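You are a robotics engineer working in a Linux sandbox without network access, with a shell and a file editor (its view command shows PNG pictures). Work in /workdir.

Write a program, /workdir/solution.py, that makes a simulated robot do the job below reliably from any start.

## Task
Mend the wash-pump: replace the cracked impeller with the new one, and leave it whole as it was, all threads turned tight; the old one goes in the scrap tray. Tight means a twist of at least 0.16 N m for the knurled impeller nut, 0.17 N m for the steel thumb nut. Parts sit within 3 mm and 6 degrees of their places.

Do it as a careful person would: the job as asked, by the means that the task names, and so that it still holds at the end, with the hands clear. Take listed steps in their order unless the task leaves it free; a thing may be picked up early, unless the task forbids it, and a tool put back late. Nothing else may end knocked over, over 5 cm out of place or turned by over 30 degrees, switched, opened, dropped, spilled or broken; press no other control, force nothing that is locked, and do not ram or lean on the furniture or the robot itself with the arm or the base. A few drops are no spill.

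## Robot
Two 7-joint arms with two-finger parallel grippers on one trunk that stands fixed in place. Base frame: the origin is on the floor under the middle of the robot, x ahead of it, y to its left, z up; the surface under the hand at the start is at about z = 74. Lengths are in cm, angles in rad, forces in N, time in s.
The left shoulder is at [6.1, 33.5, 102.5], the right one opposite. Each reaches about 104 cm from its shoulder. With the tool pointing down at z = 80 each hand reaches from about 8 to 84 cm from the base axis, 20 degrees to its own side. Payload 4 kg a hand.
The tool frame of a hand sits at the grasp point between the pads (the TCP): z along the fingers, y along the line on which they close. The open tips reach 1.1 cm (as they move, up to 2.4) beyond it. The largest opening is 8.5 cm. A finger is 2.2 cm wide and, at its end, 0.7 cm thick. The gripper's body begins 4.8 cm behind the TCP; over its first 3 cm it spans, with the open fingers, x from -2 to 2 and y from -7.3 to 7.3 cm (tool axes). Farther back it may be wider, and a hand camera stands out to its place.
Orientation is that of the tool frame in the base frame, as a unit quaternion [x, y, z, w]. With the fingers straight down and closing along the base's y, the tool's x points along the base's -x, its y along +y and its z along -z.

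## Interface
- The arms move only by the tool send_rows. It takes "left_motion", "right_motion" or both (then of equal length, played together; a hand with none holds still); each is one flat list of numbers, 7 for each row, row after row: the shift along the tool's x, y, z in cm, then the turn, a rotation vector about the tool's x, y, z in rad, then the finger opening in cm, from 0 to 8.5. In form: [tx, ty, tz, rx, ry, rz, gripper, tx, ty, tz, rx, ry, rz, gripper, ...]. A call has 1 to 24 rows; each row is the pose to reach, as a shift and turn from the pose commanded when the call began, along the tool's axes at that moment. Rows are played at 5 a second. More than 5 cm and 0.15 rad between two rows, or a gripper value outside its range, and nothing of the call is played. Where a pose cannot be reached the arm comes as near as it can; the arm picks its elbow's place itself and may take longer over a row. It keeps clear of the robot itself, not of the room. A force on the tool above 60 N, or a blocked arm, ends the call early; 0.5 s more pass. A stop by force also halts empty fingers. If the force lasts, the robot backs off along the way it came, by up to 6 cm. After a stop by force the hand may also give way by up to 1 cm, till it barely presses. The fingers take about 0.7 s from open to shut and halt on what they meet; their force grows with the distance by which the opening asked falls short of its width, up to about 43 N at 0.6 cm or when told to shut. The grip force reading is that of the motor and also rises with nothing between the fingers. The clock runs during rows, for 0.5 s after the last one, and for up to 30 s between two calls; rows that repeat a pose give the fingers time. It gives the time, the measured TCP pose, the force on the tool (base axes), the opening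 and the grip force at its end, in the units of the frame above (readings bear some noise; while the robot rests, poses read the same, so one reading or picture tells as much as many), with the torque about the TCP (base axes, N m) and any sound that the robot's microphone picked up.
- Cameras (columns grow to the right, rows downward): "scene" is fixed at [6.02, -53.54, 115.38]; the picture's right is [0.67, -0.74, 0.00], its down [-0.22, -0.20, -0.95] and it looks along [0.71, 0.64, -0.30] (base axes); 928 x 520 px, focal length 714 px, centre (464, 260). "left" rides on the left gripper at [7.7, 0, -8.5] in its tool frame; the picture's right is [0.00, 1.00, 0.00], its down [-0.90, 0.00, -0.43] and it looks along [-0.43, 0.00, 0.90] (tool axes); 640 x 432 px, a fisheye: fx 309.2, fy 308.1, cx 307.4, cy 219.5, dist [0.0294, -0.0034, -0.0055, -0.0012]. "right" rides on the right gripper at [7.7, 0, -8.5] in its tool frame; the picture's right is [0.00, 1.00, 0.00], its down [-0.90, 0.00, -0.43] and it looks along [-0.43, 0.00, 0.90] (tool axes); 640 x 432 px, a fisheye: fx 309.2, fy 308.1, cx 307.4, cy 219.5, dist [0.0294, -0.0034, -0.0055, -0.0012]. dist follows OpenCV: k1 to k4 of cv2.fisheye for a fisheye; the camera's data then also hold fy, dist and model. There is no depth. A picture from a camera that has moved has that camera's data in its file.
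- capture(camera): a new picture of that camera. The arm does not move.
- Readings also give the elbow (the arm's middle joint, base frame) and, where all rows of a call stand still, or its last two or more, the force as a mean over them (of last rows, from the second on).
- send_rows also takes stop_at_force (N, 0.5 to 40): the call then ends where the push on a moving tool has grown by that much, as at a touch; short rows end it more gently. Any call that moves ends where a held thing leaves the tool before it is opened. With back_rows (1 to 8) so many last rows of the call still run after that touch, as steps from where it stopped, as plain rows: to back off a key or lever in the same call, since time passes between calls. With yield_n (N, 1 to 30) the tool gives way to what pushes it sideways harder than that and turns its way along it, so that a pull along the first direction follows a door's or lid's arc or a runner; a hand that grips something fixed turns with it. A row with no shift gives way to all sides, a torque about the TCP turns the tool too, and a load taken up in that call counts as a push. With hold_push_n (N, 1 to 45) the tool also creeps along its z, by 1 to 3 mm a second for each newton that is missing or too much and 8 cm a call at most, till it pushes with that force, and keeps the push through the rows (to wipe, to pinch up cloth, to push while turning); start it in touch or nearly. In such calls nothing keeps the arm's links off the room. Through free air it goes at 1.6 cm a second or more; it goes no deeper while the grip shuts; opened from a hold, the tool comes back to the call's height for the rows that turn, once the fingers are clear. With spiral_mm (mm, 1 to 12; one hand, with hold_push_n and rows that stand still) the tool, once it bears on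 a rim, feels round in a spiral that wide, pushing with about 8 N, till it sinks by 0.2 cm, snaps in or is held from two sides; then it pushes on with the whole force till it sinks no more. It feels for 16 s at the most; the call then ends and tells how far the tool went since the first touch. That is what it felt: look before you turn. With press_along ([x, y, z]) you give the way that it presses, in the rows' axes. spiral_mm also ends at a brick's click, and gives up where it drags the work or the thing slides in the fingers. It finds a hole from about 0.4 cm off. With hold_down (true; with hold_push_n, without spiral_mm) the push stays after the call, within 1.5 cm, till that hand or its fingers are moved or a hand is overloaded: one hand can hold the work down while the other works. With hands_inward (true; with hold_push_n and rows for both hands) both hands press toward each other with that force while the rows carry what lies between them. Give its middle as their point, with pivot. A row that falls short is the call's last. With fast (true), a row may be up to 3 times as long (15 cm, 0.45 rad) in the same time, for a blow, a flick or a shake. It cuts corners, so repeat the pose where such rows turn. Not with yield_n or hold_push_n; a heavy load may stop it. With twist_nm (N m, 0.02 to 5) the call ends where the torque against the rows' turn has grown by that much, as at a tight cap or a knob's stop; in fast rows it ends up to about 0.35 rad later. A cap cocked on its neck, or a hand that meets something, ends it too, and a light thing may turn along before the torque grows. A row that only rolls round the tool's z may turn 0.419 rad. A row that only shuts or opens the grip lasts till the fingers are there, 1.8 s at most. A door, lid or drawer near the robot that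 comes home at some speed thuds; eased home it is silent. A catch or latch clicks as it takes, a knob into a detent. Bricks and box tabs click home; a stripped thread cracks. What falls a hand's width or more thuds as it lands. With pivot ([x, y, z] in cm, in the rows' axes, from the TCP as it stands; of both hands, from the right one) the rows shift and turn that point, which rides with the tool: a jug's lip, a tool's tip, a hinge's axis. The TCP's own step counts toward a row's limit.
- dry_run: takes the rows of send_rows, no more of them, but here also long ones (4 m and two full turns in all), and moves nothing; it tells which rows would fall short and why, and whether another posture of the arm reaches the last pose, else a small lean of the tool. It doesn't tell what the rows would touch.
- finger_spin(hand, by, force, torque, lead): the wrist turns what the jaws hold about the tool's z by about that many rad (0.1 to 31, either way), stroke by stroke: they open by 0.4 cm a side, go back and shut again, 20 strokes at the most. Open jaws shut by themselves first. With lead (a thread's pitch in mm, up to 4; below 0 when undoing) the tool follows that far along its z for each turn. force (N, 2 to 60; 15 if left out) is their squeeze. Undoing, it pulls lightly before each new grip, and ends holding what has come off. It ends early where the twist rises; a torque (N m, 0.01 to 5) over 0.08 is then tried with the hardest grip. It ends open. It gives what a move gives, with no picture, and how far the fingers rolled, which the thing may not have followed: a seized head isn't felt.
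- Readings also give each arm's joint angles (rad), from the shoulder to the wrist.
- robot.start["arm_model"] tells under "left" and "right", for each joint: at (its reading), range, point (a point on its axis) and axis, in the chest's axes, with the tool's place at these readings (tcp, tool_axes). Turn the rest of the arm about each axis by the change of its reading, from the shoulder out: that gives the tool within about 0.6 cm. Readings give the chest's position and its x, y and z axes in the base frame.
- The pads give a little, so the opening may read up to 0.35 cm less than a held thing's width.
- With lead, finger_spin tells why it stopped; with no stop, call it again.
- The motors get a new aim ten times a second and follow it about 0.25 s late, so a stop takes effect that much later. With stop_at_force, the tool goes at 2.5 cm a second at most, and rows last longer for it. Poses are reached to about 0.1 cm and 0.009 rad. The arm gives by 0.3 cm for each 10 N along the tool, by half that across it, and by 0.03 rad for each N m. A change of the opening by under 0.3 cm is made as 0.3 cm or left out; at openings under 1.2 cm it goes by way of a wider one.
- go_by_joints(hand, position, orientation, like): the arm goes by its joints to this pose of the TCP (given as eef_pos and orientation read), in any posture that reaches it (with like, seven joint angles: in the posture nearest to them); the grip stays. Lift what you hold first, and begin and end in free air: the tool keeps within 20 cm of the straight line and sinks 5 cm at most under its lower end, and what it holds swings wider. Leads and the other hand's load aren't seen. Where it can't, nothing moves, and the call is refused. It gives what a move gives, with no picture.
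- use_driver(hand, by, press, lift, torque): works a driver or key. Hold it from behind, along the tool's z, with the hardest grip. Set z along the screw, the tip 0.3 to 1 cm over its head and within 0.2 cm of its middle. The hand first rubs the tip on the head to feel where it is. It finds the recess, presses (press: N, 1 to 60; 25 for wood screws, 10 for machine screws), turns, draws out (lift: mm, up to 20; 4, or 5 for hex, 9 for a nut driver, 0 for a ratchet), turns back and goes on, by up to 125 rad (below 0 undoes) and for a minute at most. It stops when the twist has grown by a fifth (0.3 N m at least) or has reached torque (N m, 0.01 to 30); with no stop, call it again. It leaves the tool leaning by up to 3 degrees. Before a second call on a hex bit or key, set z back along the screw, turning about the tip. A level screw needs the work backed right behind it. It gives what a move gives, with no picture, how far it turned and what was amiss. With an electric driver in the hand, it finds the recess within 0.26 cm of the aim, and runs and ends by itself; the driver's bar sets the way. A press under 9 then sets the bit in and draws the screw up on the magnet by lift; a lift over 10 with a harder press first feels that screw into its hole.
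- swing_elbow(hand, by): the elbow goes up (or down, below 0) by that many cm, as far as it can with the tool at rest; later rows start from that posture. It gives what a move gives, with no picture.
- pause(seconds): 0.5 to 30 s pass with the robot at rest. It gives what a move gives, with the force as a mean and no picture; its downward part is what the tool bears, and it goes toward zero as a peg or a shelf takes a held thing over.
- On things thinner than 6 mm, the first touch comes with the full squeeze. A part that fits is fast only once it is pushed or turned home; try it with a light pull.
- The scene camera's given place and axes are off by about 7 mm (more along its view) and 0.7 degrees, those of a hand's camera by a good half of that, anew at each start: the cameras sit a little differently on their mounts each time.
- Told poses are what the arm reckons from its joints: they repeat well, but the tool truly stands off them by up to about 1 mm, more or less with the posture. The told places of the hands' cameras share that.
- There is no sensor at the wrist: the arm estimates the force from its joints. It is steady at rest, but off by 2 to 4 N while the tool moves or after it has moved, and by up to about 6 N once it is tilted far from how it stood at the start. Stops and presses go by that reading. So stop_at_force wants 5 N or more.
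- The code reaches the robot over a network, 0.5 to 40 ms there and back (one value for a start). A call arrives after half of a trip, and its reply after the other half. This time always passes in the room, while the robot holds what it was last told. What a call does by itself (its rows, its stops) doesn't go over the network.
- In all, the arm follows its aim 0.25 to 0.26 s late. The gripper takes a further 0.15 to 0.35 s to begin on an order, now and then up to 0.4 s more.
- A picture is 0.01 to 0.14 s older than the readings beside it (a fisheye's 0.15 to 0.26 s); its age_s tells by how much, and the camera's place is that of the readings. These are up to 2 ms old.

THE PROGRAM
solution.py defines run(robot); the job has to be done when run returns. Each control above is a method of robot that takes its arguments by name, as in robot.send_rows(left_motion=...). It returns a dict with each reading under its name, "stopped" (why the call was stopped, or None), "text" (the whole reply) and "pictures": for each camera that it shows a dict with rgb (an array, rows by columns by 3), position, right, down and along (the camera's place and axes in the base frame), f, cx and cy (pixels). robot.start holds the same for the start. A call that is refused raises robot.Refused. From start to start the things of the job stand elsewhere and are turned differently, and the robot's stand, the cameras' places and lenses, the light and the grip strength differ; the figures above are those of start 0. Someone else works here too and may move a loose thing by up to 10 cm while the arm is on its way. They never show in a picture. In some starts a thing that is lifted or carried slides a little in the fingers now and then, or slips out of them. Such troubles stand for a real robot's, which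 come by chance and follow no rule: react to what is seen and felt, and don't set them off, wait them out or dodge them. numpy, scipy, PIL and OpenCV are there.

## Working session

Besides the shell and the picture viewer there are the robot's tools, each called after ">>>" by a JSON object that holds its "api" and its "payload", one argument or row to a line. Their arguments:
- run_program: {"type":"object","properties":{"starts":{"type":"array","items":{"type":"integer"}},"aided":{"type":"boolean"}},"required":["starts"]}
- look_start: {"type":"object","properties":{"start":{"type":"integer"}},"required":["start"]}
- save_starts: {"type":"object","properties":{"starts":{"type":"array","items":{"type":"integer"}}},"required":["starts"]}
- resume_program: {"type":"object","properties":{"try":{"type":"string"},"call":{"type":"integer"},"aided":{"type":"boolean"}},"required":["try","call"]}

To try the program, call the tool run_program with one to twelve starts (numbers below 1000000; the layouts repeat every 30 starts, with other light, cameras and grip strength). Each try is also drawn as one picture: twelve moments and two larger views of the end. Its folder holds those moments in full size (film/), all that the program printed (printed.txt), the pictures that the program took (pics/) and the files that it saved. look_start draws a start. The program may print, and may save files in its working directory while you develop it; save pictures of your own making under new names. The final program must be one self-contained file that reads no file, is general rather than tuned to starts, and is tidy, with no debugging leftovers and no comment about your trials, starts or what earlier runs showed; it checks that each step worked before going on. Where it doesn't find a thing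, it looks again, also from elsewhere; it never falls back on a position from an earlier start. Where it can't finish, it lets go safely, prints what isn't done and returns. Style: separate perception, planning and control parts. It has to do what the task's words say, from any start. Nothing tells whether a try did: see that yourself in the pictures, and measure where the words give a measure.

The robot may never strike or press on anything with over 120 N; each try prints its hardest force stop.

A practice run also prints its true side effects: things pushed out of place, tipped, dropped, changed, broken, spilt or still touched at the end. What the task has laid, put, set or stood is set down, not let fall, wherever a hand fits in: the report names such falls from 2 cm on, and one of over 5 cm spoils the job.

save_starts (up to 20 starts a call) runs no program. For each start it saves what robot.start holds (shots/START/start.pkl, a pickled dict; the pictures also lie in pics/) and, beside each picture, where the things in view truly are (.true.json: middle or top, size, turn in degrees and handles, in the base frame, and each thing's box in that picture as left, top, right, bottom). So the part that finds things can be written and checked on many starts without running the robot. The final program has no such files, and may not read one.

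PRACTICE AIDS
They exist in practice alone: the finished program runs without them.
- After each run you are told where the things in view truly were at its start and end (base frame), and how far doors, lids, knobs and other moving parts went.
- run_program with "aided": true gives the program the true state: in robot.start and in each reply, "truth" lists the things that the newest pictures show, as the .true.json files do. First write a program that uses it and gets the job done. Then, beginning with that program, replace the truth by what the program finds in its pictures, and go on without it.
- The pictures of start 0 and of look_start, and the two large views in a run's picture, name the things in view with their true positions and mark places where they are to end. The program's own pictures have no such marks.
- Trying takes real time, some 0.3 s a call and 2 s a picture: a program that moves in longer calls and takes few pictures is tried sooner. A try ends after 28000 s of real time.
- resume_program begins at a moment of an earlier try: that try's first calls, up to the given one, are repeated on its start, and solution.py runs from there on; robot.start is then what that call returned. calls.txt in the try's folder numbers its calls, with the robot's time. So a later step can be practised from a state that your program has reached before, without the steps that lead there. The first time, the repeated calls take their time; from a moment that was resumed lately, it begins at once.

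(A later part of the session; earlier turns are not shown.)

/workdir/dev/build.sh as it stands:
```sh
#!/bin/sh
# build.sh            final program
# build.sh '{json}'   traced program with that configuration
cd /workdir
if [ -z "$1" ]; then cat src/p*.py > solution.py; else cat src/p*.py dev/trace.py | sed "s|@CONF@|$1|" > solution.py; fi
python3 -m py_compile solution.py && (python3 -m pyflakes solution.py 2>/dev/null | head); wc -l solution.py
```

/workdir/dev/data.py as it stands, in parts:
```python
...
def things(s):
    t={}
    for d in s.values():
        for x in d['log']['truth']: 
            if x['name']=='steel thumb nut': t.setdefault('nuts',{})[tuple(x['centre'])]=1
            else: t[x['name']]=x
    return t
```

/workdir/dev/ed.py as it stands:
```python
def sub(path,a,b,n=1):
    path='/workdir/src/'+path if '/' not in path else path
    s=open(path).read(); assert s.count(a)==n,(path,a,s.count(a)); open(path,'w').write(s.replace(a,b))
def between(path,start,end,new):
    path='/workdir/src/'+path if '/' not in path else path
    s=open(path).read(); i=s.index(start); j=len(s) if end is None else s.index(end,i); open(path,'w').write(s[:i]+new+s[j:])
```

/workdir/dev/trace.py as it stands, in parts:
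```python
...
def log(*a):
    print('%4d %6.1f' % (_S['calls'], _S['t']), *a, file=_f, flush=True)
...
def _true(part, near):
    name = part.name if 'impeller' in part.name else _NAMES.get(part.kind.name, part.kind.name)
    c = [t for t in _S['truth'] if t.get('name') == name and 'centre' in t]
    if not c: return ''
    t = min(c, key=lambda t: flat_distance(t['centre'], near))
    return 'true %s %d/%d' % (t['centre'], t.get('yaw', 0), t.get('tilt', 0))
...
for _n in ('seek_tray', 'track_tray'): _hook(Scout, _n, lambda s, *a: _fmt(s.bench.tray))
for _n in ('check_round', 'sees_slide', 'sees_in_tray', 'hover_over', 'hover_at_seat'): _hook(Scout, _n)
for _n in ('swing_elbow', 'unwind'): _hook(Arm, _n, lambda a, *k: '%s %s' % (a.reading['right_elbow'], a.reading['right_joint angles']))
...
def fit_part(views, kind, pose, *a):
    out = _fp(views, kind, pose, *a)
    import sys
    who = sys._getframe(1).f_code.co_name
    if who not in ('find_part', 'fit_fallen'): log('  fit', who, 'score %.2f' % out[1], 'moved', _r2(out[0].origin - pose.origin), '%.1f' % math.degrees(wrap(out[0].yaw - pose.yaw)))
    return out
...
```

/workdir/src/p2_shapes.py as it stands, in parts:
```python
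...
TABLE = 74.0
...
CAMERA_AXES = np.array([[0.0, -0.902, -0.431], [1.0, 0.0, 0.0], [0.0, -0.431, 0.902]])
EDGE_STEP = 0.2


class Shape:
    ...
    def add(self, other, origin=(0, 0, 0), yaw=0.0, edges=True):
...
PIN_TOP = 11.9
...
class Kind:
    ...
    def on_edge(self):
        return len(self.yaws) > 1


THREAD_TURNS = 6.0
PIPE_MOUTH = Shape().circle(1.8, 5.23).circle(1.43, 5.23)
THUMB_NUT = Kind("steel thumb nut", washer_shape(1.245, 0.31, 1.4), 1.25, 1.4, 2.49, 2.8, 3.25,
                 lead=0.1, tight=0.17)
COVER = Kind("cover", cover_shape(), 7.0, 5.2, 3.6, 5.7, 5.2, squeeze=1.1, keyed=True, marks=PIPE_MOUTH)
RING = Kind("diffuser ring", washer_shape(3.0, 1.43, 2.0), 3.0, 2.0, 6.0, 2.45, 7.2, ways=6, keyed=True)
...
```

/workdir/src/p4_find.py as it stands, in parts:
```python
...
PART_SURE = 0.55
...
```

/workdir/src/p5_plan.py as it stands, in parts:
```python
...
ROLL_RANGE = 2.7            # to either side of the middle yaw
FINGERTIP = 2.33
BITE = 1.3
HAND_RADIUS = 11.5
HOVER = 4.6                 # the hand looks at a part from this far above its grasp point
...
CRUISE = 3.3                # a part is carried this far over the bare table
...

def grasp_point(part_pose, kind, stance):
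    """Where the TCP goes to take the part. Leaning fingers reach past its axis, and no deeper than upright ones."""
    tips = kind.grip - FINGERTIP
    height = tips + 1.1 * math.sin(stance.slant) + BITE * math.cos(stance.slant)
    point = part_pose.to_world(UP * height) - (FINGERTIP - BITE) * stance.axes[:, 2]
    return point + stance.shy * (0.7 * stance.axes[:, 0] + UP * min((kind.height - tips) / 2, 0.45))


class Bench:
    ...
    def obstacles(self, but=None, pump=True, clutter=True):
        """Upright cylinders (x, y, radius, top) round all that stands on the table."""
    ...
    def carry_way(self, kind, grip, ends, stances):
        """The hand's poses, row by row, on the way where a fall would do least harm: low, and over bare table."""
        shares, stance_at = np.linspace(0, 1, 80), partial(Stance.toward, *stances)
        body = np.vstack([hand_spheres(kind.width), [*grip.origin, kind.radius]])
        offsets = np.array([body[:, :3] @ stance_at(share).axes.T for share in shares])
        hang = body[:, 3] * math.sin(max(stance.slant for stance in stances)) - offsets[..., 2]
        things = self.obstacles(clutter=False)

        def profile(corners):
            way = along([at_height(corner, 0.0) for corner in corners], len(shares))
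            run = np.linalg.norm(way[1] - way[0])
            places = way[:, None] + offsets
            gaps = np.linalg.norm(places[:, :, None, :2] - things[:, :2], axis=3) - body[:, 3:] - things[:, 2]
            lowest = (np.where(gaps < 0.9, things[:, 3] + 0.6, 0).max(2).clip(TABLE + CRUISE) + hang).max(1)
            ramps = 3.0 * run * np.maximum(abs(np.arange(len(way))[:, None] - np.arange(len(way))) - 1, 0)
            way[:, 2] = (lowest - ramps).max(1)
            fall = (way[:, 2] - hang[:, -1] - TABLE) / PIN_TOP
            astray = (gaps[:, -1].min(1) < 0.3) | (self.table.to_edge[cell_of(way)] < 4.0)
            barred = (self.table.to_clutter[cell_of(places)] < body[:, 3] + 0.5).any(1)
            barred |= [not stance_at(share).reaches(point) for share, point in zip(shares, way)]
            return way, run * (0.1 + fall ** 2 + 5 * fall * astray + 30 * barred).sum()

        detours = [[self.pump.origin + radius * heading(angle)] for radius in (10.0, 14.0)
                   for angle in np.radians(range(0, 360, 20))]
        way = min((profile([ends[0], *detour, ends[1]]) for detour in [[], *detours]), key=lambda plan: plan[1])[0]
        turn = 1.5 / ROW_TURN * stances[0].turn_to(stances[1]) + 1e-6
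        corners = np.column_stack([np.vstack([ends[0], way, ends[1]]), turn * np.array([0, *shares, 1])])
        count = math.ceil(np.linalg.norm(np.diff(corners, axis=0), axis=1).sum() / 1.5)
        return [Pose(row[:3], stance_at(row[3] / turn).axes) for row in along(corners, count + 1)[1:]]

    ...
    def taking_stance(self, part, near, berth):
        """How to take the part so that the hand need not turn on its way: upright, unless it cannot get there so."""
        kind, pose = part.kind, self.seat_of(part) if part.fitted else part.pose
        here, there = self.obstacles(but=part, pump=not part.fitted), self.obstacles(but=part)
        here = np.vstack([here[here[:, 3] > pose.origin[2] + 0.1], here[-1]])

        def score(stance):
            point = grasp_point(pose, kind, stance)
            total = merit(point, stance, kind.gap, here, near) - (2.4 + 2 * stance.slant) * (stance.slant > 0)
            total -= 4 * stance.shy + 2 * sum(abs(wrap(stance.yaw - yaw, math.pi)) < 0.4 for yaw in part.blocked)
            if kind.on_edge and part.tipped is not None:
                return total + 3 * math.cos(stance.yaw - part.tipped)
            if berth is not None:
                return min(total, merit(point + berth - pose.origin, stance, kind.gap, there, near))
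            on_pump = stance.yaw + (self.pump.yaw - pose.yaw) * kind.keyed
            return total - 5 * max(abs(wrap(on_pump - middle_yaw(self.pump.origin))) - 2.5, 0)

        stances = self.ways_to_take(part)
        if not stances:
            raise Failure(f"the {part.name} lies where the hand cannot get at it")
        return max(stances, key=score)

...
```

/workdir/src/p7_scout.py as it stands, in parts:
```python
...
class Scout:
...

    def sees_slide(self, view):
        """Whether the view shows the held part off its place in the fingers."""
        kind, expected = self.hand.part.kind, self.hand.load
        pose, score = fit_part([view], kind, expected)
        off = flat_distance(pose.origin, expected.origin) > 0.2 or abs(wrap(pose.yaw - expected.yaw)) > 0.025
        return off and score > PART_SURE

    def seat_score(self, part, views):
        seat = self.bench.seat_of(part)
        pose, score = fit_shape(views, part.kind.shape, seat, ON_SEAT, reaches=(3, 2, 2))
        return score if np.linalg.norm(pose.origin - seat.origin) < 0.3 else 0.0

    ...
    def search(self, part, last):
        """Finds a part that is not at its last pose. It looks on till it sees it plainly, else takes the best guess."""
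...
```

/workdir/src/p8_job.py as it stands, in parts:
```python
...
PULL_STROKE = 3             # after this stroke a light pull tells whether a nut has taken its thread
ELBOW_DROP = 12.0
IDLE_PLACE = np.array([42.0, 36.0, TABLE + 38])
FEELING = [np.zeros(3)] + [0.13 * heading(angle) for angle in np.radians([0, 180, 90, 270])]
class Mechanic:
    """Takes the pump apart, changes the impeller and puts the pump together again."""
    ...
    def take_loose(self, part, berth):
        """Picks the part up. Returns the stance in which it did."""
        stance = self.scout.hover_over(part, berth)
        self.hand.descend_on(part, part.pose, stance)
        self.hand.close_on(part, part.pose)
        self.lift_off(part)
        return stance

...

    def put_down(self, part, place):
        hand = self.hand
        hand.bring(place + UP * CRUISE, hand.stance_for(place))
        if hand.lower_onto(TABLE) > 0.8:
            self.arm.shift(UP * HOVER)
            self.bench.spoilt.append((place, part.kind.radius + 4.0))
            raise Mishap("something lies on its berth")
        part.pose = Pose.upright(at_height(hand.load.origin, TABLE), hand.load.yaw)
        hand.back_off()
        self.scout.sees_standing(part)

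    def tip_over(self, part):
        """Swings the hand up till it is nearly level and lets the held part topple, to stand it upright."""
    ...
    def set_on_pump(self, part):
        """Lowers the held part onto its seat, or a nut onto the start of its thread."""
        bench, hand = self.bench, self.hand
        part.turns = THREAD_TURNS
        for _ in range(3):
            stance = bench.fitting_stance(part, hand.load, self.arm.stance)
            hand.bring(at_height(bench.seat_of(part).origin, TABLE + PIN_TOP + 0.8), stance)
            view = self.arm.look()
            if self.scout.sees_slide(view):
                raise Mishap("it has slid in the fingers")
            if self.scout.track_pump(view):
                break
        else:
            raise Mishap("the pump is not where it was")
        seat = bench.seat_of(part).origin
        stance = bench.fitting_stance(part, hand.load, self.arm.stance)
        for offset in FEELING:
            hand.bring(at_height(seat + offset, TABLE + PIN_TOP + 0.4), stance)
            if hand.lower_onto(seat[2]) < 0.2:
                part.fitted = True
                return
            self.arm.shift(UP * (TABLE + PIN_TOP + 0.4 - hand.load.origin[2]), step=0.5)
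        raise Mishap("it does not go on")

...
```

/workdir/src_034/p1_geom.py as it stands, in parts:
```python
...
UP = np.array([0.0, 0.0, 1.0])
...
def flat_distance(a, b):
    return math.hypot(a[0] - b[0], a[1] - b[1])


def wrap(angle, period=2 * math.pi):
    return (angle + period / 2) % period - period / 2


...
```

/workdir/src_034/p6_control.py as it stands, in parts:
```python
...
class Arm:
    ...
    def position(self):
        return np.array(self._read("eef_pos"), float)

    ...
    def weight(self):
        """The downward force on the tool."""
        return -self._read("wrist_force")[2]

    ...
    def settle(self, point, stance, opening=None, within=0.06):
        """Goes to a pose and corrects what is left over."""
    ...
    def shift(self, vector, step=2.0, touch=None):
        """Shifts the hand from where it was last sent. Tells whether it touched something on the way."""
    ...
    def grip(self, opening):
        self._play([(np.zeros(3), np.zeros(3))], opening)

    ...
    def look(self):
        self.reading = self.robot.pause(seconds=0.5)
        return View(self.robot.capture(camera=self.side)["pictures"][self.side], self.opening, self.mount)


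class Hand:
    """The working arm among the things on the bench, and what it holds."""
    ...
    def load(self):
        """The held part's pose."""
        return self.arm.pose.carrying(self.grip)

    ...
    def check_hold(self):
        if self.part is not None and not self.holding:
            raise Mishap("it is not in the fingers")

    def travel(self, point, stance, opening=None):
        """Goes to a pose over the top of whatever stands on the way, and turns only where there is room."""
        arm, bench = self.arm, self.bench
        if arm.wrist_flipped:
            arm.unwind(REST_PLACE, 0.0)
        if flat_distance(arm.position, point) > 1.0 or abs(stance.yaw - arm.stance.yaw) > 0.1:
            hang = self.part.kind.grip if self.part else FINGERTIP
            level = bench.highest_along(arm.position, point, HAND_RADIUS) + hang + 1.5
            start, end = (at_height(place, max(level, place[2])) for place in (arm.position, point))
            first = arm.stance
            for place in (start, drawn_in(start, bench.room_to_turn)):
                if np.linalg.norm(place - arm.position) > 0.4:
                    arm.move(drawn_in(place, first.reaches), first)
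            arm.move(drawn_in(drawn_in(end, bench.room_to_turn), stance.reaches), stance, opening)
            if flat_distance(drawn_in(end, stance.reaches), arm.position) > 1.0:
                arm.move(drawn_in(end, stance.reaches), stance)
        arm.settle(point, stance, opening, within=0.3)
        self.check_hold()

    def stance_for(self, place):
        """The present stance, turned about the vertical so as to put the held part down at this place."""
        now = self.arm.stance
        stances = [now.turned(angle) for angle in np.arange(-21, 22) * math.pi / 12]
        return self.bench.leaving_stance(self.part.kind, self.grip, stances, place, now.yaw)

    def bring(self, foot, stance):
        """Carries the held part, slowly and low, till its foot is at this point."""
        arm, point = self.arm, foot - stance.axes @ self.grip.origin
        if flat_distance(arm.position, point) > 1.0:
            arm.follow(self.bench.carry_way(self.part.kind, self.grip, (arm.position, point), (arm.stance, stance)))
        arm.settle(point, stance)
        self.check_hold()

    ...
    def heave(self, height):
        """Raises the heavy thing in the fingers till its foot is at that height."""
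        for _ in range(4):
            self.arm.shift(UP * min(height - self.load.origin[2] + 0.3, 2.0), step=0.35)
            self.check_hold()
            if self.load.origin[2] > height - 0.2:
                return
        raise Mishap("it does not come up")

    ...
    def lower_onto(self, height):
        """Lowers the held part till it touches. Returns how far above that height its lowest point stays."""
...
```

```bash
cd /workdir; python3 - <<'E'
exec(open('/workdir/dev/ed.py').read())
sub('p5_plan.py','''        """How to take the part so that the hand need not turn on its way: upright, unless it cannot get there so."""
''','''        """How to take the part so that the hand need not turn on its way: upright, unless it cannot get there so.

        A part that was tipped onto its edge is taken so that it is tipped on the same way round.
        """
''')
E
cat > dev/q_flip2.py <<'E'
_steps0 = _steps
def _twice(m, part):
    for _ in range(2):
        m.take_loose(part, None); m.tip_over(part)
    log('FLIPPED', part.name, part.lies.index(part.kind), _true(part, m.arm.position))
def _steps(m):
    s = _steps0(m); b = m.bench
    return s[:8] + [('flip knurled', functools.partial(_twice, m), b.impeller_nut)] + s[12:15] + [('flip thumb', functools.partial(_twice, m), b.thumb_nuts[0])] + s[15:16]
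E
dev/build.sh '{"probe":"/workdir/dev/q_flip2.py"}'
```

```text
2192 solution.py
```

>>> {"api": "run_program", "payload": {
  "starts": [2,21],
  "aided": true
}}

```text
start 2: the program ran to its end; ended at 1570 s after 880 calls; force stops 0; side effects: none; picture: runs/036_start2/film.png
truly, at the start (base frame, cm): wash pump motor middle [69.0, -22.0, 80.0], turned -96.0 degrees; new impeller middle [71.1, -39.2, 74.9], turned -81.0 degrees; diffuser ring middle [69.0, -22.0, 82.6], turned -96.0 degrees; pump cover middle [69.3, -22.0, 86.2], turned -96.0 degrees; steel thumb nut middle [74.8, -22.6, 84.9], turned -96.0 degrees; steel thumb nut middle [66.7, -16.7, 84.9], turned -96.0 degrees; steel thumb nut middle [65.6, -26.7, 84.9], turned -96.0 degrees; scrap top [74.3, 5.1, 74.4], turned -79.0 degrees
truly, at the end (base frame, cm): wash pump motor middle [67.8, -22.7, 80.0], turned -100.0 degrees; new impeller middle [71.1, -39.2, 74.9], turned -81.0 degrees; diffuser ring middle [67.9, -22.7, 82.6], turned -101.0 degrees; pump cover middle [68.0, -22.7, 86.2], turned -101.0 degrees; steel thumb nut middle [76.4, -32.8, 74.7], turned -43.0 degrees; steel thumb nut middle [58.1, -14.9, 74.7], turned -172.0 degrees; steel thumb nut middle [64.1, -27.1, 84.8], turned 64.0 degrees; scrap top [74.3, 5.1, 74.4], turned -79.0 degrees
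truly, parts that move: white mailer left lid wing turns from 90 (shut) to 0 (open) degrees: 0 at the start, 0 to 0 on the way, 0 at the end; white mailer tuck flap turns from 90 (shut) to 0 (open) degrees: -0 at the start, -0 to -0 on the way, -0 at the end; white mailer lid turns from 90 (shut) to 0 (open) degrees: -0 at the start, -0 to -0 on the way, -0 at the end
The knurled impeller nut takes a twist of 0.41 N m.
The thumb nut 1 takes a twist of 0.31 N m.
The pump is mended.

start 21: the program ran to its end; ended at 666 s after 339 calls; force stops 0; side effects: none; picture: runs/036_start21/film.png
truly, at the start (base frame, cm): wash pump motor middle [64.0, -3.5, 80.0], turned -48.0 degrees; new impeller middle [67.4, -26.7, 74.9], turned -97.0 degrees; diffuser ring middle [64.0, -3.5, 82.6], turned -48.0 degrees; pump cover middle [64.1, -3.3, 86.2], turned -48.0 degrees; steel thumb nut middle [68.2, 0.4, 84.9], turned -48.0 degrees; steel thumb nut middle [58.4, -1.7, 84.9], turned -48.0 degrees; steel thumb nut middle [65.2, -9.1, 84.9], turned -48.0 degrees; scrap top [62.4, 27.5, 74.4], turned -53.0 degrees; scrap tray middle [62.4, 27.5, 75.4], turned -53.0 degrees
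truly, at the end (base frame, cm): wash pump motor middle [64.0, -9.1, 80.0], turned -22.0 degrees; new impeller middle [67.4, -26.7, 74.9], turned -97.0 degrees; thrust collar middle [64.0, -9.1, 84.1], turned -22.0 degrees; diffuser ring middle [64.0, -9.1, 82.6], turned -15.0 degrees; pump cover middle [70.9, -8.4, 85.8], turned -83.0 degrees; knurled impeller nut middle [64.0, -9.1, 85.1], turned -21.0 degrees; steel thumb nut middle [55.2, 16.9, 74.7], turned -96.0 degrees; steel thumb nut middle [56.8, 7.3, 74.7], turned -163.0 degrees; steel thumb nut middle [61.4, -25.2, 74.7], turned -142.0 degrees; cracked impeller middle [64.0, -9.1, 82.8], turned -22.0 degrees; scrap top [62.4, 27.5, 74.4], turned -53.0 degrees; scrap tray middle [62.4, 27.5, 75.4], turned -53.0 degrees
truly, parts that move: white mailer tuck flap turns from 90 (shut) to 0 (open) degrees: -0 at the start, -0 to -0 on the way, -0 at the end
Trying again (cover: stopped in row 13 (right hand): the held thing left the tool; the commanded pose is now the measured one).
Stopped: the cover is not to be found.
Not done: take off the cover; take off the diffuser ring; take off the knurled impeller nut; flip knurled; fit the knurled impeller nut; fit the diffuser ring; fit the cover; flip thumb; fit the thumb nut 1.
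```

```bash
cd /workdir; grep -v "  pic" runs/036_start21/trace.txt | grep -v "  fit" | awk '/STEP 5/{p=1} p' | cut -c1-230 | head -40; echo; grep "FLIPPED\|tip_over\|search\|sees_standing k\|sees_standing thumb nut 1" runs/036_start2/trace.txt | cut -c1-190; grep "study_pump" runs/036_start21/trace.txt | cut -c1-150
```

```text
 266  542.9 == STEP 5 take off the cover (958 s)
 270  548.1 track_pump  -> True P[61.45 -4.56 74.00] -137.8/0.0 true [61.4, -4.6, 80.0] -47/0
 270  548.1 hover_at_seat cover  -> S(-1.09 0.00) 
 278  556.9 close_on cover P[61.45 -4.56 83.60] -137.8/0.0 -> None p[61.46, -4.59, 89.33] F[1.1, 0.5, 1.4] op 3.44 36.1 true [61.6, -4.5, 86.2] -47/0
 279  559.4 lift 2.990 -> None p[61.47, -4.57, 92.32] F[-0.3, 0.4, -1.5] op 3.48 36.4 true [61.6, -4.4, 87.8] -47/0
 280  562.7 ! put_down cover [73.20 -16.00 74.00] Mishap('stopped in row 13 (right hand): the held thing left the tool; the commanded pose is now the measured one')
 282  564.8 back_off  -> None p[72.19, -14.8, 92.03] F[0.7, 1.6, -0.1] op 5.28 0.1 true [70.9, -8.4, 85.8] -83/26
 307  598.7   calibrate P[61.45 -4.56 74.00] -137.8/0.0 0.000
 307  598.7   calibrate P[64.09 -9.10 74.00] -112.2/0.0 0.605
 319  613.6   calibrate P[64.12 -9.07 74.00] -112.1/0.0 0.595
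 319  613.6 study_pump  -> None P[64.12 -9.07 74.00] -112.1/0.0 true [64.0, -9.1, 80.0] -22/0 mount [-0.189 0.187 -0.495 -0.004 -0.002 -0.002]
 338  655.0 ! search cover P[72.20 -14.84 81.72] -137.9/0.2 Failure('the cover is not to be found')
 338  655.0 ! recover cover Failure('the cover is not to be found')
 339  666.1 == END (1105 s)

 124  244.9 sees_standing thumb nut 1 -> True P[57.20 -31.57 74.00] -166.4/0.0 lie 0 true [57.2, -31.7, 74.7] -90/0
 373  725.7 sees_standing knurled impeller nut -> True P[72.47 -10.75 74.00] 44.0/0.0 lie 0 true [72.5, -10.8, 74.6] 134/0
 375  726.8 sees_standing knurled impeller nut -> True P[72.47 -10.76 74.00] 44.0/0.0 lie 0 true [72.5, -10.8, 74.6] 134/0
 403  769.7 search knurled impeller nut P[56.00 -26.80 74.00] 0.0/0.0 -> None P[57.49 -23.06 74.00] 0.0/0.0 lie 0 true [57.5, -23.2, 74.6] 132/0
 403  769.7 tip_over knurled impeller nut -> None 
 408  785.0 sees_standing knurled impeller nut -> True P[57.53 -23.11 74.00] 0.0/0.0 lie 0 true [57.5, -23.2, 74.6] 132/0
 445  842.9 search knurled impeller nut P[56.00 -26.80 74.00] 0.0/0.0 -> None P[56.86 -25.64 74.00] -125.1/0.0 lie 2 true [56.8, -25.8, 75.1] -34/90
 445  842.9 tip_over knurled impeller nut -> None 
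 445  842.9 FLIPPED knurled impeller nut 2 true [56.8, -25.8, 75.1] -34/90
 449  856.3 sees_standing knurled impeller nut -> True P[56.85 -25.67 74.00] -122.2/0.0 lie 2 true [56.8, -25.8, 75.1] -34/90
 476  894.6 search knurled impeller nut P[56.00 -26.80 74.00] 0.0/0.0 -> None P[57.84 -24.60 74.00] 0.0/0.0 lie 0 true [57.8, -24.7, 74.6] -8/0
 476  894.6 tip_over knurled impeller nut -> None 
 481  910.4 sees_standing knurled impeller nut -> True P[57.84 -24.62 74.00] 0.0/0.0 lie 0 true [57.8, -24.7, 74.6] -8/0
 639 1149.1 sees_standing thumb nut 1 -> True P[57.18 -31.49 74.00] -166.4/0.0 lie 0 true [57.2, -31.7, 74.7] -90/0
 679 1209.3 search thumb nut 1 P[63.60 -34.40 74.00] 0.0/0.0 -> None P[64.90 -33.26 74.00] -146.3/0.0 lie 2 true [65.0, -33.3, 75.2] 123/90
 679 1209.3 tip_over thumb nut 1 -> None 
 683 1223.5 sees_standing thumb nut 1 -> True P[64.84 -33.32 74.00] -145.2/0.0 lie 2 true [65.0, -33.3, 75.2] 123/90
 716 1282.2 search thumb nut 1 P[63.60 -34.40 74.00] 0.0/0.0 -> None P[64.32 -34.22 74.00] 0.0/0.0 lie 1 true [64.3, -34.3, 74.7] -144/180
 716 1282.2 tip_over thumb nut 1 -> None 
 716 1282.2 FLIPPED thumb nut 1 1 true [64.3, -34.3, 74.7] -144/180
 719 1289.9 sees_standing thumb nut 1 -> True P[64.34 -34.25 74.00] 0.0/0.0 lie 1 true [64.3, -34.3, 74.7] -144/180
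 742 1330.1 search thumb nut 1 P[63.60 -34.40 74.00] 0.0/0.0 -> None P[65.60 -33.29 74.00] 33.7/0.0 lie 2 true [65.4, -33.5, 75.2] -57/90
 742 1330.1 tip_over thumb nut 1 -> None 
 747 1341.2 sees_standing thumb nut 1 -> True P[65.53 -33.35 74.00] 35.4/0.0 lie 2 true [65.4, -33.5, 75.2] -57/90
 771 1378.0 search thumb nut 1 P[63.60 -34.40 74.00] 0.0/0.0 -> None P[64.60 -33.73 74.00] 0.0/0.0 lie 0 true [64.6, -33.8, 74.7] -92/0
 771 1378.0 tip_over thumb nut 1 -> None 
 775 1386.1 sees_standing thumb nut 1 -> True P[64.62 -33.67 74.00] 0.0/0.0 lie 0 true [64.6, -33.8, 74.7] -92/0
  21   32.5 study_pump  -> None P[64.03 -3.45 74.00] -137.8/0.0 true [64.0, -3.5, 80.0] -48/0 mount [-0.227 0.180 -0.496 -0.004 -0.000 -0.005]
  53   86.7 study_pump  -> None P[61.43 -4.57 74.00] -137.6/0.0 true [61.3, -4.6, 80.0] -47/0 mount [-0.167 0.178 -0.496 -0.004 -0.003 -0.001]
 319  613.6 study_pump  -> None P[64.12 -9.07 74.00] -112.1/0.0 true [64.0, -9.1, 80.0] -22/0 mount [-0.189 0.187 -0.495 -0.004 -0.002 -0.002]
```

View /workdir/runs/036_start21/film.png

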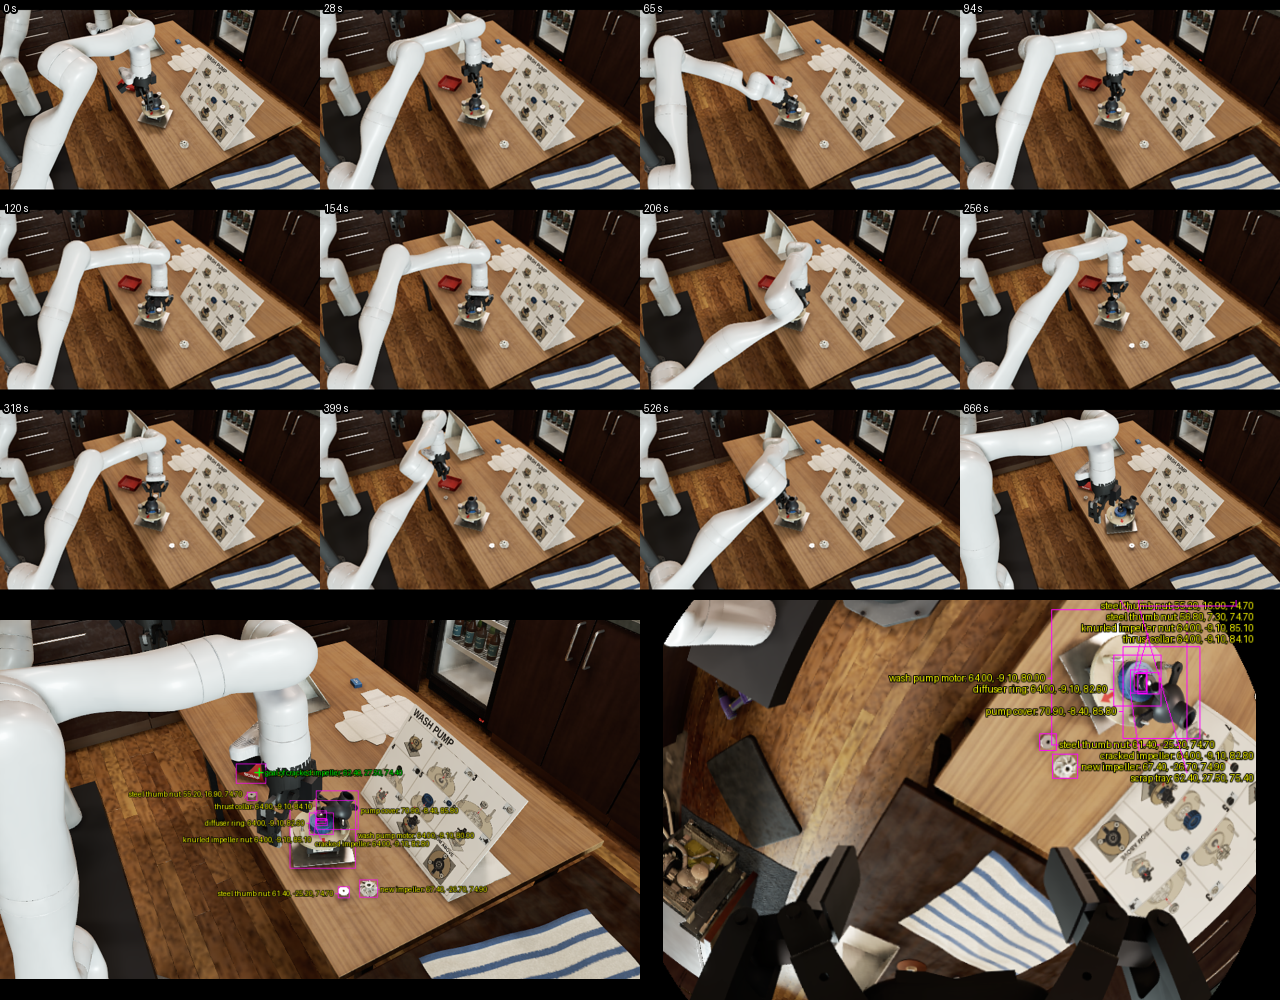

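```bash
cd /workdir; awk '$1>=276 && $1<=282' runs/036_start21/rows.txt | cut -c1-175; grep -h "close_on cover\| lift .*true" runs/036_start2/trace.txt | cut -c1-190 | head -8; echo; python3 - <<'E'
import glob,re
# hand rise vs true rise for every lift with truth
for d in sorted(glob.glob('/workdir/runs/0[0-3]*_*')):
    try: L=open(d+'/trace.txt').read().split('\n')
    except: continue
    last=None
    for l in L:
        m=re.search(r' (close_on|lift|lower_onto|turn_nut|pulls_free) (.*?)-> .*?p\[(.*?)\].*true \[(.*?)\]',l)
        if not m: continue
        p=[float(x) for x in m.group(3).split(',')]; t=[float(x) for x in m.group(4).split(',')]
        off=[a-b for a,b in zip(p,t)]
        if m.group(1)=='close_on': last=(off,m.group(2).split(' P[')[0]); continue
        if last and m.group(1) in('lift','lower_onto'):
            dz=off[2]-last[0][2]; dh=((off[0]**2+off[1]**2)**.5-(last[0][0]**2+last[0][1]**2)**.5)
            if (abs(dz)>0.3 or abs(dh)>0.35) and abs(dz)<4 and abs(dh)<3: print(d[-12:],l.split()[0],last[1],m.group(1),'dz %.2f dh %.2f'%(dz,dh), l[l.index('true'):])
E
```

```text
276 554.8 send_rows 1 [0.03 -0.00 -0.08 -0.01 -0.00 -0.00 5.20]  p [61.48, -4.61, 89.34] F [1.1, 0.5, 1.2] M [-0.18, -0.07, -0.03] op 5.28 0.0 q [0.38,0.89,-0.23,0.99,0.18,1.2
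277 555.5 send_rows 1 [0.06 -0.00 0.04 0.00 0.00 -0.00 5.20]  p [61.47, -4.59, 89.32] F [1.1, 0.4, 1.1] M [-0.18, -0.08, -0.03] op 5.28 0.1 q [0.38,0.89,-0.23,0.99,0.18,1.28,1
278 556.9 send_rows 1 [0.00 0.00 0.00 0.00 0.00 0.00 2.50]  p [61.46, -4.59, 89.33] F [1.1, 0.5, 1.4] M [-0.18, -0.06, -0.03] op 3.44 36.1 q [0.38,0.89,-0.23,0.99,0.18,1.28,1.
279 559.4 send_rows 10 [0.00 0.01 -2.99 0.00 0.00 0.00 2.50] 14.0 p [61.47, -4.57, 92.32] F [-0.3, 0.4, -1.5] M [-0.04, -0.17, -0.23] op 3.48 36.4 q [0.38,0.86,-0.23,0.94,0.18
280 562.7 send_rows 16 [-15.58 5.09 9.32 0.00 0.00 -0.00 2.50]  p [72.22, -14.89, 87.44] F [1.3, 0.7, -0.7] M [-0.04, -0.01, 0.05] op 2.48 0.1 q [0.21,1.11,-0.22,0.58,0.20,1.4
281 563.8 send_rows 1 [0.00 0.00 0.00 0.00 0.00 0.00 5.20]  p [72.2, -14.9, 87.49] F [0.6, -0.2, -0.2] M [-0.03, -0.13, -0.01] op 5.28 0.1 q [0.21,1.10,-0.22,0.59,0.20,1.46,1.
282 564.8 send_rows 2 [0.00 0.02 -4.60 0.00 -0.00 -0.00 5.20]  p [72.19, -14.8, 92.03] F [0.7, 1.6, -0.1] M [-0.13, -0.14, -0.07] op 5.28 0.1 q [0.22,1.09,-0.22,0.47,0.19,1.59
 114  231.2 lift 1.430 -> None p[64.03, -26.89, 89.43] F[0.1, -1.4, 2.0] op 2.48 21.8 turns 6.88 true [64.0, -27.0, 87.3] -91/0
 184  377.0 lift 1.470 -> None p[73.56, -23.62, 89.5] F[-0.6, -0.7, 2.7] op 2.48 21.8 turns 6.88 true [73.6, -23.7, 87.3] -43/1
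 253  513.3 lift 1.470 -> None p[65.87, -17.03, 89.45] F[0.3, -2.3, 2.6] op 2.48 22.3 turns 6.88 true [65.9, -17.1, 87.4] -172/1
 273  537.6 close_on cover P[67.80 -22.56 83.60] 169.7/0.0 -> None p[67.78, -22.55, 89.34] F[1.3, -2.0, 1.9] op 3.44 33.0 true [68.1, -22.7, 86.2] -100/0
 274  540.3 lift 2.960 -> None p[67.78, -22.56, 92.31] F[0.0, -0.9, 1.2] op 3.44 32.8 true [68.1, -22.7, 89.2] -100/0
 291  572.3 lift 5.060 -> None p[67.82, -22.57, 89.12] F[1.2, -1.5, 3.0] op 6.0 20.9 true [67.9, -22.7, 87.7] -100/0
 363  712.3 lift 0.960 -> None p[67.83, -22.6, 89.04] F[0.7, -0.1, 4.1] op 2.32 17.6 turns 6.88 true [67.8, -22.6, 87.1] 134/0
 382  735.2 lift 0.900 -> None p[72.44, -10.78, 77.5] F[1.7, -2.6, 3.7] op 2.32 19.1 turns 6.88 true [72.5, -10.8, 75.6] 135/0

s/013_start3 167 pump lower_onto dz 0.23 dh -0.63 true [59.4, -15.0, 80.0] -33/1
s/015_start0 37 pump lower_onto dz 0.34 dh 0.58 true [68.7, -25.0, 80.3] -134/2
/015_start27 38 pump lower_onto dz 0.38 dh -0.11 true [57.7, -24.3, 80.0] -90/0
s/016_start1 420 cracked impeller lower_onto dz -0.39 dh 1.21 true [78.1, 11.8, 76.2] -100/26
s/017_start4 410 cracked impeller lower_onto dz -0.04 dh 0.41 true [72.7, 6.1, 75.6] 121/9
/023_start10 405 cracked impeller lower_onto dz -0.20 dh 0.92 true [72.4, 16.4, 75.9] 101/16
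/023_start11 383 cracked impeller lower_onto dz -0.13 dh 0.81 true [76.9, 10.2, 76.0] 164/22
/023_start13 415 cracked impeller lower_onto dz -0.18 dh 0.79 true [68.5, 16.4, 75.8] -51/14
/023_start19 444 cracked impeller lower_onto dz -0.02 dh 0.38 true [70.1, 9.3, 75.6] 148/9
/023_start28 396 cracked impeller lower_onto dz -0.47 dh 1.49 true [83.2, 12.6, 76.3] -126/35
/031_start11 608 cracked impeller lower_onto dz -0.09 dh 0.46 true [77.5, 10.8, 75.6] -34/9
s/034_start1 435 cracked impeller lower_onto dz -0.35 dh 1.15 true [78.3, 12.1, 76.1] -101/23
/034_start11 402 cracked impeller lower_onto dz -0.19 dh 0.89 true [77.2, 10.7, 75.8] -77/15
/034_start21 506 cracked impeller lower_onto dz -0.11 dh 0.67 true [61.5, 26.5, 75.8] 100/13
/034_start24 499 cracked impeller lower_onto dz -0.09 dh 0.73 true [71.5, 15.5, 75.8] 15/16
/036_start21 279 cover lift dz 1.39 dh 0.05 true [61.6, -4.4, 87.8] -47/0
```

```bash
cd /workdir; grep -h -B8 -A3 "sees_slide  -> True" runs/023_start19/trace.txt runs/027_start54/trace.txt | grep -v " pic" | cut -c1-200
```

```text
 635 1158.2   fit sees_standing score 0.74 moved [0.03 0.06 0.00] 0.0
 635 1158.2 sees_standing thumb nut 1 -> True P[62.46 -28.73 74.00] -132.6/0.0 true [62.4, -28.8, 74.7] -65/0
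 635 1158.2 hover_over thumb nut 1 None -> S(-5.46 0.00) 
 638 1163.0 close_on thumb nut 1 P[62.46 -28.73 74.00] -132.6/0.0 -> None p[62.42, -28.77, 76.81] F[-1.0, -0.5, 0.8] op 2.36 33.6 turns 6.88 true [62.4, -28.8, 74.7] -61/0
 639 1164.0 lift 0.900 -> None p[62.38, -28.77, 77.73] F[0.4, -0.7, -3.3] op 2.36 33.4 turns 6.88 true [62.3, -28.8, 75.6] -61/0
 639 1164.0 fitting_stance thumb nut 1 P[62.39 -28.73 74.91] -132.6/0.1 S(-5.46 0.01) -> S(-5.12 0.00) 
 646 1171.2   fit sees_slide score 0.72 moved [-0.09 -0.19 0.00] 0.0
 646 1171.2 sees_slide  -> True 
 650 1179.4 lower_onto 74.000 -> 0.270 p[62.33, -28.81, 77.1] F[-0.4, -1.1, 1.4] op 2.36 33.8 turns 6.00 true [62.3, -28.9, 74.7] -41/0
 652 1181.6 back_off  -> None p[62.29, -28.81, 81.71] F[-0.5, -1.1, -0.9] op 3.29 0.0 turns 6.00 true [62.3, -28.9, 74.7] -41/0
--
 828 1417.5   fit sees_standing score 0.78 moved [0.02 0.04 0.00] 0.0
 828 1417.5 sees_standing thumb nut 3 -> True P[67.15 -27.45 74.00] 66.7/0.0 lie 0 
 828 1417.5 hover_over thumb nut 3 None -> S(-0.93 0.00) 
 836 1426.3 close_on thumb nut 3 P[67.15 -27.45 74.00] 66.7/0.0 -> None p[67.07, -27.44, 76.82] F[1.4, 2.4, -1.2] op 2.48 19.7 turns 6.88 
 837 1427.4 lift 0.900 -> None p[67.13, -27.45, 77.64] F[0.8, 3.5, -1.4] op 2.48 20.2 turns 6.88 
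 837 1427.4 fitting_stance thumb nut 3 P[67.12 -27.43 74.88] 66.7/0.0 S(-0.93 0.00) -> S(-0.93 0.00) 
 845 1438.8   fit sees_slide score 0.70 moved [0.27 -0.17 0.00] 0.0
 845 1438.8 sees_slide  -> True 
 850 1450.0 lower_onto 74.000 -> -0.066 p[68.01, -16.82, 76.7] F[2.3, 3.0, 0.1] op 2.48 19.9 turns 6.00 
 852 1452.0 back_off  -> None p[67.97, -16.82, 81.23] F[0.9, 3.2, 0.0] op 3.31 0.1 turns 6.00 
```

```bash
cd /workdir; python3 - <<'E'
import glob,re,collections,numpy as np
R=collections.defaultdict(list); W=[]
for d in sorted(glob.glob('/workdir/runs/02[37]_*')+glob.glob('/workdir/runs/03[146]_*')):
    try: L=open(d+'/trace.txt').read().split('\n')
    except: continue
    step=''
    for l in L:
        if '== STEP' in l: step=re.sub(r' \d$','',l.split('fit the ')[-1].split(' (')[0])
        if 'fit sees_slide' in l:
            m=re.search(r'score (\S+) moved \[(.*?)\] (\S+)',l); v=[float(x) for x in m.group(2).split()]
            R[step].append((float(m.group(1)),np.hypot(v[0],v[1]),abs(float(m.group(3)))))
        if ' heave ' in l and 'F[' in l: W.append(-float(l.split('F[')[1].split(']')[0].split(',')[2]))
for k,a in R.items():
    a=np.array(a); print('%-22s'%k,len(a),'score',np.percentile(a[:,0],[0,10,50]).round(2),'moved',np.percentile(a[:,1],[50,90,100]).round(2),'yaw',a[:,2].max())
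print('weights',len(W),np.percentile(W,[0,5,50,100]))
E
grep -n "PIN_TOP" src/p[5-8]*.py | cut -c1-170
```

```text
new impeller           32 score [0.43 0.53 0.59] moved [0.06 0.11 0.16] yaw 0.0
thrust collar          31 score [0.51 0.56 0.66] moved [0.05 0.1  0.13] yaw 0.0
knurled impeller nut   30 score [0.21 0.27 0.4 ] moved [0.07 0.17 0.26] yaw 0.0
diffuser ring          28 score [0.5  0.59 0.66] moved [0.07 0.11 0.19] yaw 0.0
cover                  29 score [0.21 0.6  0.67] moved [0.05 0.07 0.14] yaw 2.1
thumb nut              74 score [0.5  0.6  0.74] moved [0.08 0.12 0.32] yaw 0.0
weights 58 [18.1   22.735 26.    28.8  ]
src/p5_plan.py:169:            drums += [(0, 0, 7.2, FLANGE_TOP), (0, 0, 3.0, 9.7), (0, 0, 1.3, PIN_TOP)]
src/p5_plan.py:171:                drums += [(*nut.seat[:2], 1.1, 10.2), (*nut.seat[:2], 1.3 if nut.fitted else 0.4, PIN_TOP)]
src/p5_plan.py:223:            fall = (way[:, 2] - hang[:, -1] - TABLE) / PIN_TOP
src/p8_job.py:164:        self.hand.lift(TABLE + PIN_TOP + 0.7 - self.hand.load.origin[2] if part.fitted else 0.9)
src/p8_job.py:253:            hand.bring(at_height(bench.seat_of(part).origin, TABLE + PIN_TOP + 0.8), stance)
src/p8_job.py:264:            hand.bring(at_height(seat + offset, TABLE + PIN_TOP + 0.4), stance)
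src/p8_job.py:268:            self.arm.shift(UP * (TABLE + PIN_TOP + 0.4 - hand.load.origin[2]), step=0.5)
```

```bash
cd /workdir; python3 - <<'E'
exec(open('/workdir/dev/ed.py').read())
sub('p5_plan.py','''FINGERTIP = 2.33
BITE = 1.3
''','''BITE = 1.3                  # so far do leaning fingers reach past a part's axis
''')
sub('p2_shapes.py','''EDGE_STEP = 0.2
''','''FINGERTIP = 2.33            # from the TCP to the tips of the fingers when they hold a part
EDGE_STEP = 0.2
''')
sub('p2_shapes.py','''        return len(self.yaws) > 1
''','''        return len(self.yaws) > 1

    @property
    def overlap(self):
        """How far it can slide down in the fingers before it falls."""
        return min(self.height - self.grip + FINGERTIP, 2.0)
''')
sub('p5_plan.py','''def grasp_point(''','''def over_pins(kind):
    """The height at which a held part's foot clears the studs and the shaft, even if it slides in the fingers."""
    return TABLE + PIN_TOP + 0.6 + kind.overlap


def grasp_point(''')
sub('p5_plan.py','''        things = self.obstacles(clutter=False)

        def profile(corners):''','''        things = self.obstacles(clutter=False)
        tops = things[:, 3] + 0.6 + kind.overlap * np.eye(len(body))[-1][:, None]

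        def profile(corners):''')
sub('p5_plan.py','np.where(gaps < 0.9, things[:, 3] + 0.6, 0)','np.where(gaps < 0.9, tops, 0)')
sub('p6_control.py','''            hang = self.part.kind.grip if self.part else FINGERTIP
''','''            hang = self.part.kind.grip + self.part.kind.overlap if self.part else FINGERTIP
''')
sub('p6_control.py','''        """Raises the heavy thing in the fingers till its foot is at that height."""''','''        """Raises the heavy thing in the fingers till its foot is at that height and the hand bears its weight."""''')
sub('p6_control.py','''            if self.load.origin[2] > height - 0.2:
''','''            if self.load.origin[2] > height - 0.2 and self.arm.weight > 14.0:
''')
sub('p6_control.py','''self.arm.shift(UP * min(height - self.load.origin[2] + 0.3, 2.0), step=0.35)''','''self.arm.shift(UP * np.clip(height - self.load.origin[2] + 0.3, 0.3, 2.0), step=0.35)''')
between('p7_scout.py','    def sees_slide(','    def seat_score(','''    def slide_seen(self, view):
        """How far the view shows the held part off its place in the fingers; NaN if it does not show it plainly."""
        kind, expected = self.hand.part.kind, self.hand.load
        pose, score = fit_part([view], kind, expected)
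        if score < PART_SURE:
            return math.nan
        return max(flat_distance(pose.origin, expected.origin), kind.radius * abs(wrap(pose.yaw - expected.yaw)))

''')
sub('p8_job.py','''TABLE + PIN_TOP + 0.7 - self.hand.load.origin[2] if''','''over_pins(part.kind) - self.hand.load.origin[2] if''')
sub('p8_job.py','''origin, TABLE + PIN_TOP + 0.8), stance)''','''origin, over_pins(part.kind)), stance)''')
sub('p8_job.py','''            if self.scout.sees_slide(view):''','''            if self.scout.slide_seen(view) > SLIDE:''')
sub('p8_job.py','''    def put_down(self, part, place):
        hand = self.hand
        hand.bring(place + UP * CRUISE, hand.stance_for(place))
        if hand.lower_onto(TABLE) > 0.8:
''','''    def put_down(self, part, place):
        """An early touch means that the part has slid down in the fingers, or else that something lies under it."""
        hand = self.hand
        hand.bring(place + UP * CRUISE, hand.stance_for(place))
        gap = hand.lower_onto(TABLE)
        if gap > 0.8 and (gap > part.kind.overlap or self.scout.slide_seen(self.arm.look()) < SLIDE):
''')
sub('p8_job.py','''ELBOW_DROP = 12.0
''','''SLIDE = 0.2                 # a part that has slid farther in the fingers is put down and taken anew
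ELBOW_DROP = 12.0
''')
sub('/workdir/dev/trace.py',"'sees_slide'","'slide_seen'")
E
cat > dev/q_slide.py <<'E'
import random
_close = Hand.close_on; _lo = Mechanic.lift_off
def _slide_lift(m, part):
    rng = _S.setdefault('rng', random.Random(int(1000 * abs(m.bench.tray.origin[0]))))
    key = (part.name, part.fitted); done = _S.setdefault('slid', set())
    if key not in done and part.name not in ('thumb nut 2', 'thumb nut 3'):
        done.add(key); h, a = m.hand, m.arm
        s = part.kind.overlap * (0.74 if part.kind in (COVER, RING) else rng.uniform(0.4, 0.7))
        asked = a.asked_opening; before = a.position
        a.grip(part.kind.width + 0.6); a.settle(before + UP * s, a.stance); a.grip(asked)
        log('SLID', part.name, 'by %.2f' % (a.position[2] - before[2]), 'op', a.opening)
        h.check_hold()
    return _lo(m, part)
Mechanic.lift_off = _slide_lift
E
awk 'length>120{print FILENAME":"FNR": "length}' src/p*.py; dev/build.sh '{"probe":"/workdir/dev/q_slide.py","last":15,"tmax":3500}'
```

```text
2207 solution.py
```

>>> {"api": "run_program", "payload": {
  "starts": [1,14],
  "aided": true
}}

```text
start 1: the program ran to its end; ended at 1429 s after 805 calls; force stops 0; side effects: wp lock on the floor; picture: runs/037_start1/film.png
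truly, at the start (base frame, cm): wash pump motor middle [60.1, -15.5, 80.0], turned -83.0 degrees; new impeller middle [60.4, -30.4, 74.9], turned -86.0 degrees; diffuser ring middle [60.1, -15.5, 82.6], turned -83.0 degrees; pump cover middle [60.4, -15.5, 86.2], turned -83.0 degrees; steel thumb nut middle [65.9, -14.8, 84.9], turned -83.0 degrees; steel thumb nut middle [56.7, -10.8, 84.9], turned -83.0 degrees; steel thumb nut middle [57.8, -20.8, 84.9], turned -83.0 degrees; scrap top [80.1, 12.3, 74.4], turned -73.0 degrees
truly, at the end (base frame, cm): wash pump motor middle [60.1, -15.5, 80.0], turned -83.0 degrees; new impeller middle [60.4, -30.4, 74.9], turned -86.0 degrees; thrust collar middle [60.1, -15.5, 84.1], turned -83.0 degrees; diffuser ring middle [71.3, -9.6, 75.0], turned -53.0 degrees; pump cover middle [63.5, 1.7, 76.6], turned -82.0 degrees; steel thumb nut middle [72.8, -16.5, 74.7], turned 147.0 degrees; steel thumb nut middle [54.0, -4.4, 74.7], turned 108.0 degrees; steel thumb nut middle [65.6, -26.9, 74.7], turned 37.0 degrees; cracked impeller middle [60.1, -15.5, 82.8], turned -84.0 degrees; scrap top [80.1, 12.3, 74.4], turned -73.0 degrees
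truly, parts that move: white mailer left lid wing turns from 90 (shut) to 0 (open) degrees: 0 at the start, 0 to 0 on the way, 0 at the end; white mailer tuck flap turns from 90 (shut) to 0 (open) degrees: -0 at the start, -0 to -0 on the way, -0 at the end; white mailer lid turns from 90 (shut) to 0 (open) degrees: -0 at the start, -0 to -0 on the way, -0 at the end
Trying again (thumb nut 1: it is not in the fingers).
Trying again (diffuser ring: it is not in the fingers).
Trying again (knurled impeller nut: it is not in the fingers).
Trying again (knurled impeller nut: it is not in the fingers).
Trying again (knurled impeller nut: it is not in the fingers).
Trying again (knurled impeller nut: it is not in the fingers).
Trying again (knurled impeller nut: it is not in the fingers).
Trying again (knurled impeller nut: it is not in the fingers).
Stopped: knurled impeller nut: it is not in the fingers.
Not done: take off the knurled impeller nut; take off the thrust collar; put the cracked impeller in the scrap tray; fit the new impeller; fit the thrust collar; fit the knurled impeller nut; fit the diffuser ring; fit the cover; fit the thumb nut 1.

start 14: the program ran to its end; ended at 2006 s after 1298 calls; force stops 0; side effects: none; picture: runs/037_start14/film.png
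truly, at the start (base frame, cm): wash pump motor middle [66.6, -6.2, 80.0], turned -86.0 degrees; new impeller middle [72.7, -20.2, 74.9], turned -80.0 degrees; diffuser ring middle [66.6, -6.2, 82.6], turned -86.0 degrees; pump cover middle [66.8, -6.2, 86.2], turned -86.0 degrees; knurled impeller nut middle [66.6, -6.2, 85.1], turned -86.0 degrees; steel thumb nut middle [72.3, -5.9, 84.9], turned -86.0 degrees; steel thumb nut middle [63.3, -1.4, 84.9], turned -86.0 degrees; steel thumb nut middle [64.0, -11.4, 84.9], turned -86.0 degrees; scrap top [68.7, 12.0, 74.4], turned -109.0 degrees; scrap tray middle [68.7, 12.0, 75.4], turned -109.0 degrees
truly, at the end (base frame, cm): wash pump motor middle [63.0, -8.2, 80.0], turned -87.0 degrees; new impeller middle [63.0, -8.2, 82.8], turned 154.0 degrees; diffuser ring middle [63.1, -8.1, 82.6], turned -86.0 degrees; pump cover middle [63.2, -8.2, 86.2], turned -87.0 degrees; knurled impeller nut middle [63.0, -8.2, 85.1], turned 51.0 degrees; steel thumb nut middle [72.8, -26.4, 74.7], turned 159.0 degrees; steel thumb nut middle [54.4, 6.1, 74.7], turned -152.0 degrees; steel thumb nut middle [60.4, -13.4, 84.8], turned -63.0 degrees; cracked impeller middle [67.6, 11.1, 75.3], turned 160.0 degrees; scrap top [68.7, 12.0, 74.4], turned -109.0 degrees
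truly, parts that move: white mailer tuck flap turns from 90 (shut) to 0 (open) degrees: -0 at the start, -0 to -0 on the way, -0 at the end; white mailer left lid wing turns from 90 (shut) to 0 (open) degrees: 0 at the start, 0 to 0 on the way, 0 at the end; white mailer lid turns from 90 (shut) to 0 (open) degrees: -0 at the start, -0 to -0 on the way, -0 at the end
Trying again (thumb nut 1: it is not in the fingers).
Trying again (diffuser ring: it is not in the fingers).
Trying again (knurled impeller nut: it is not in the fingers).
Trying again (cracked impeller: it is not in the fingers).
Trying again (new impeller: it does not go on).
Trying again (thrust collar: the fingers met something on their way down).
Trying again (thrust collar: it does not go on).
Trying again (knurled impeller nut: it does not go on).
The knurled impeller nut takes a twist of 0.37 N m.
Trying again (diffuser ring: it is not in the fingers).
Trying again (cover: it does not go on).
Trying again (thumb nut 1: it has slid in the fingers).
The thumb nut 1 takes a twist of 0.34 N m.
The pump is mended.
```

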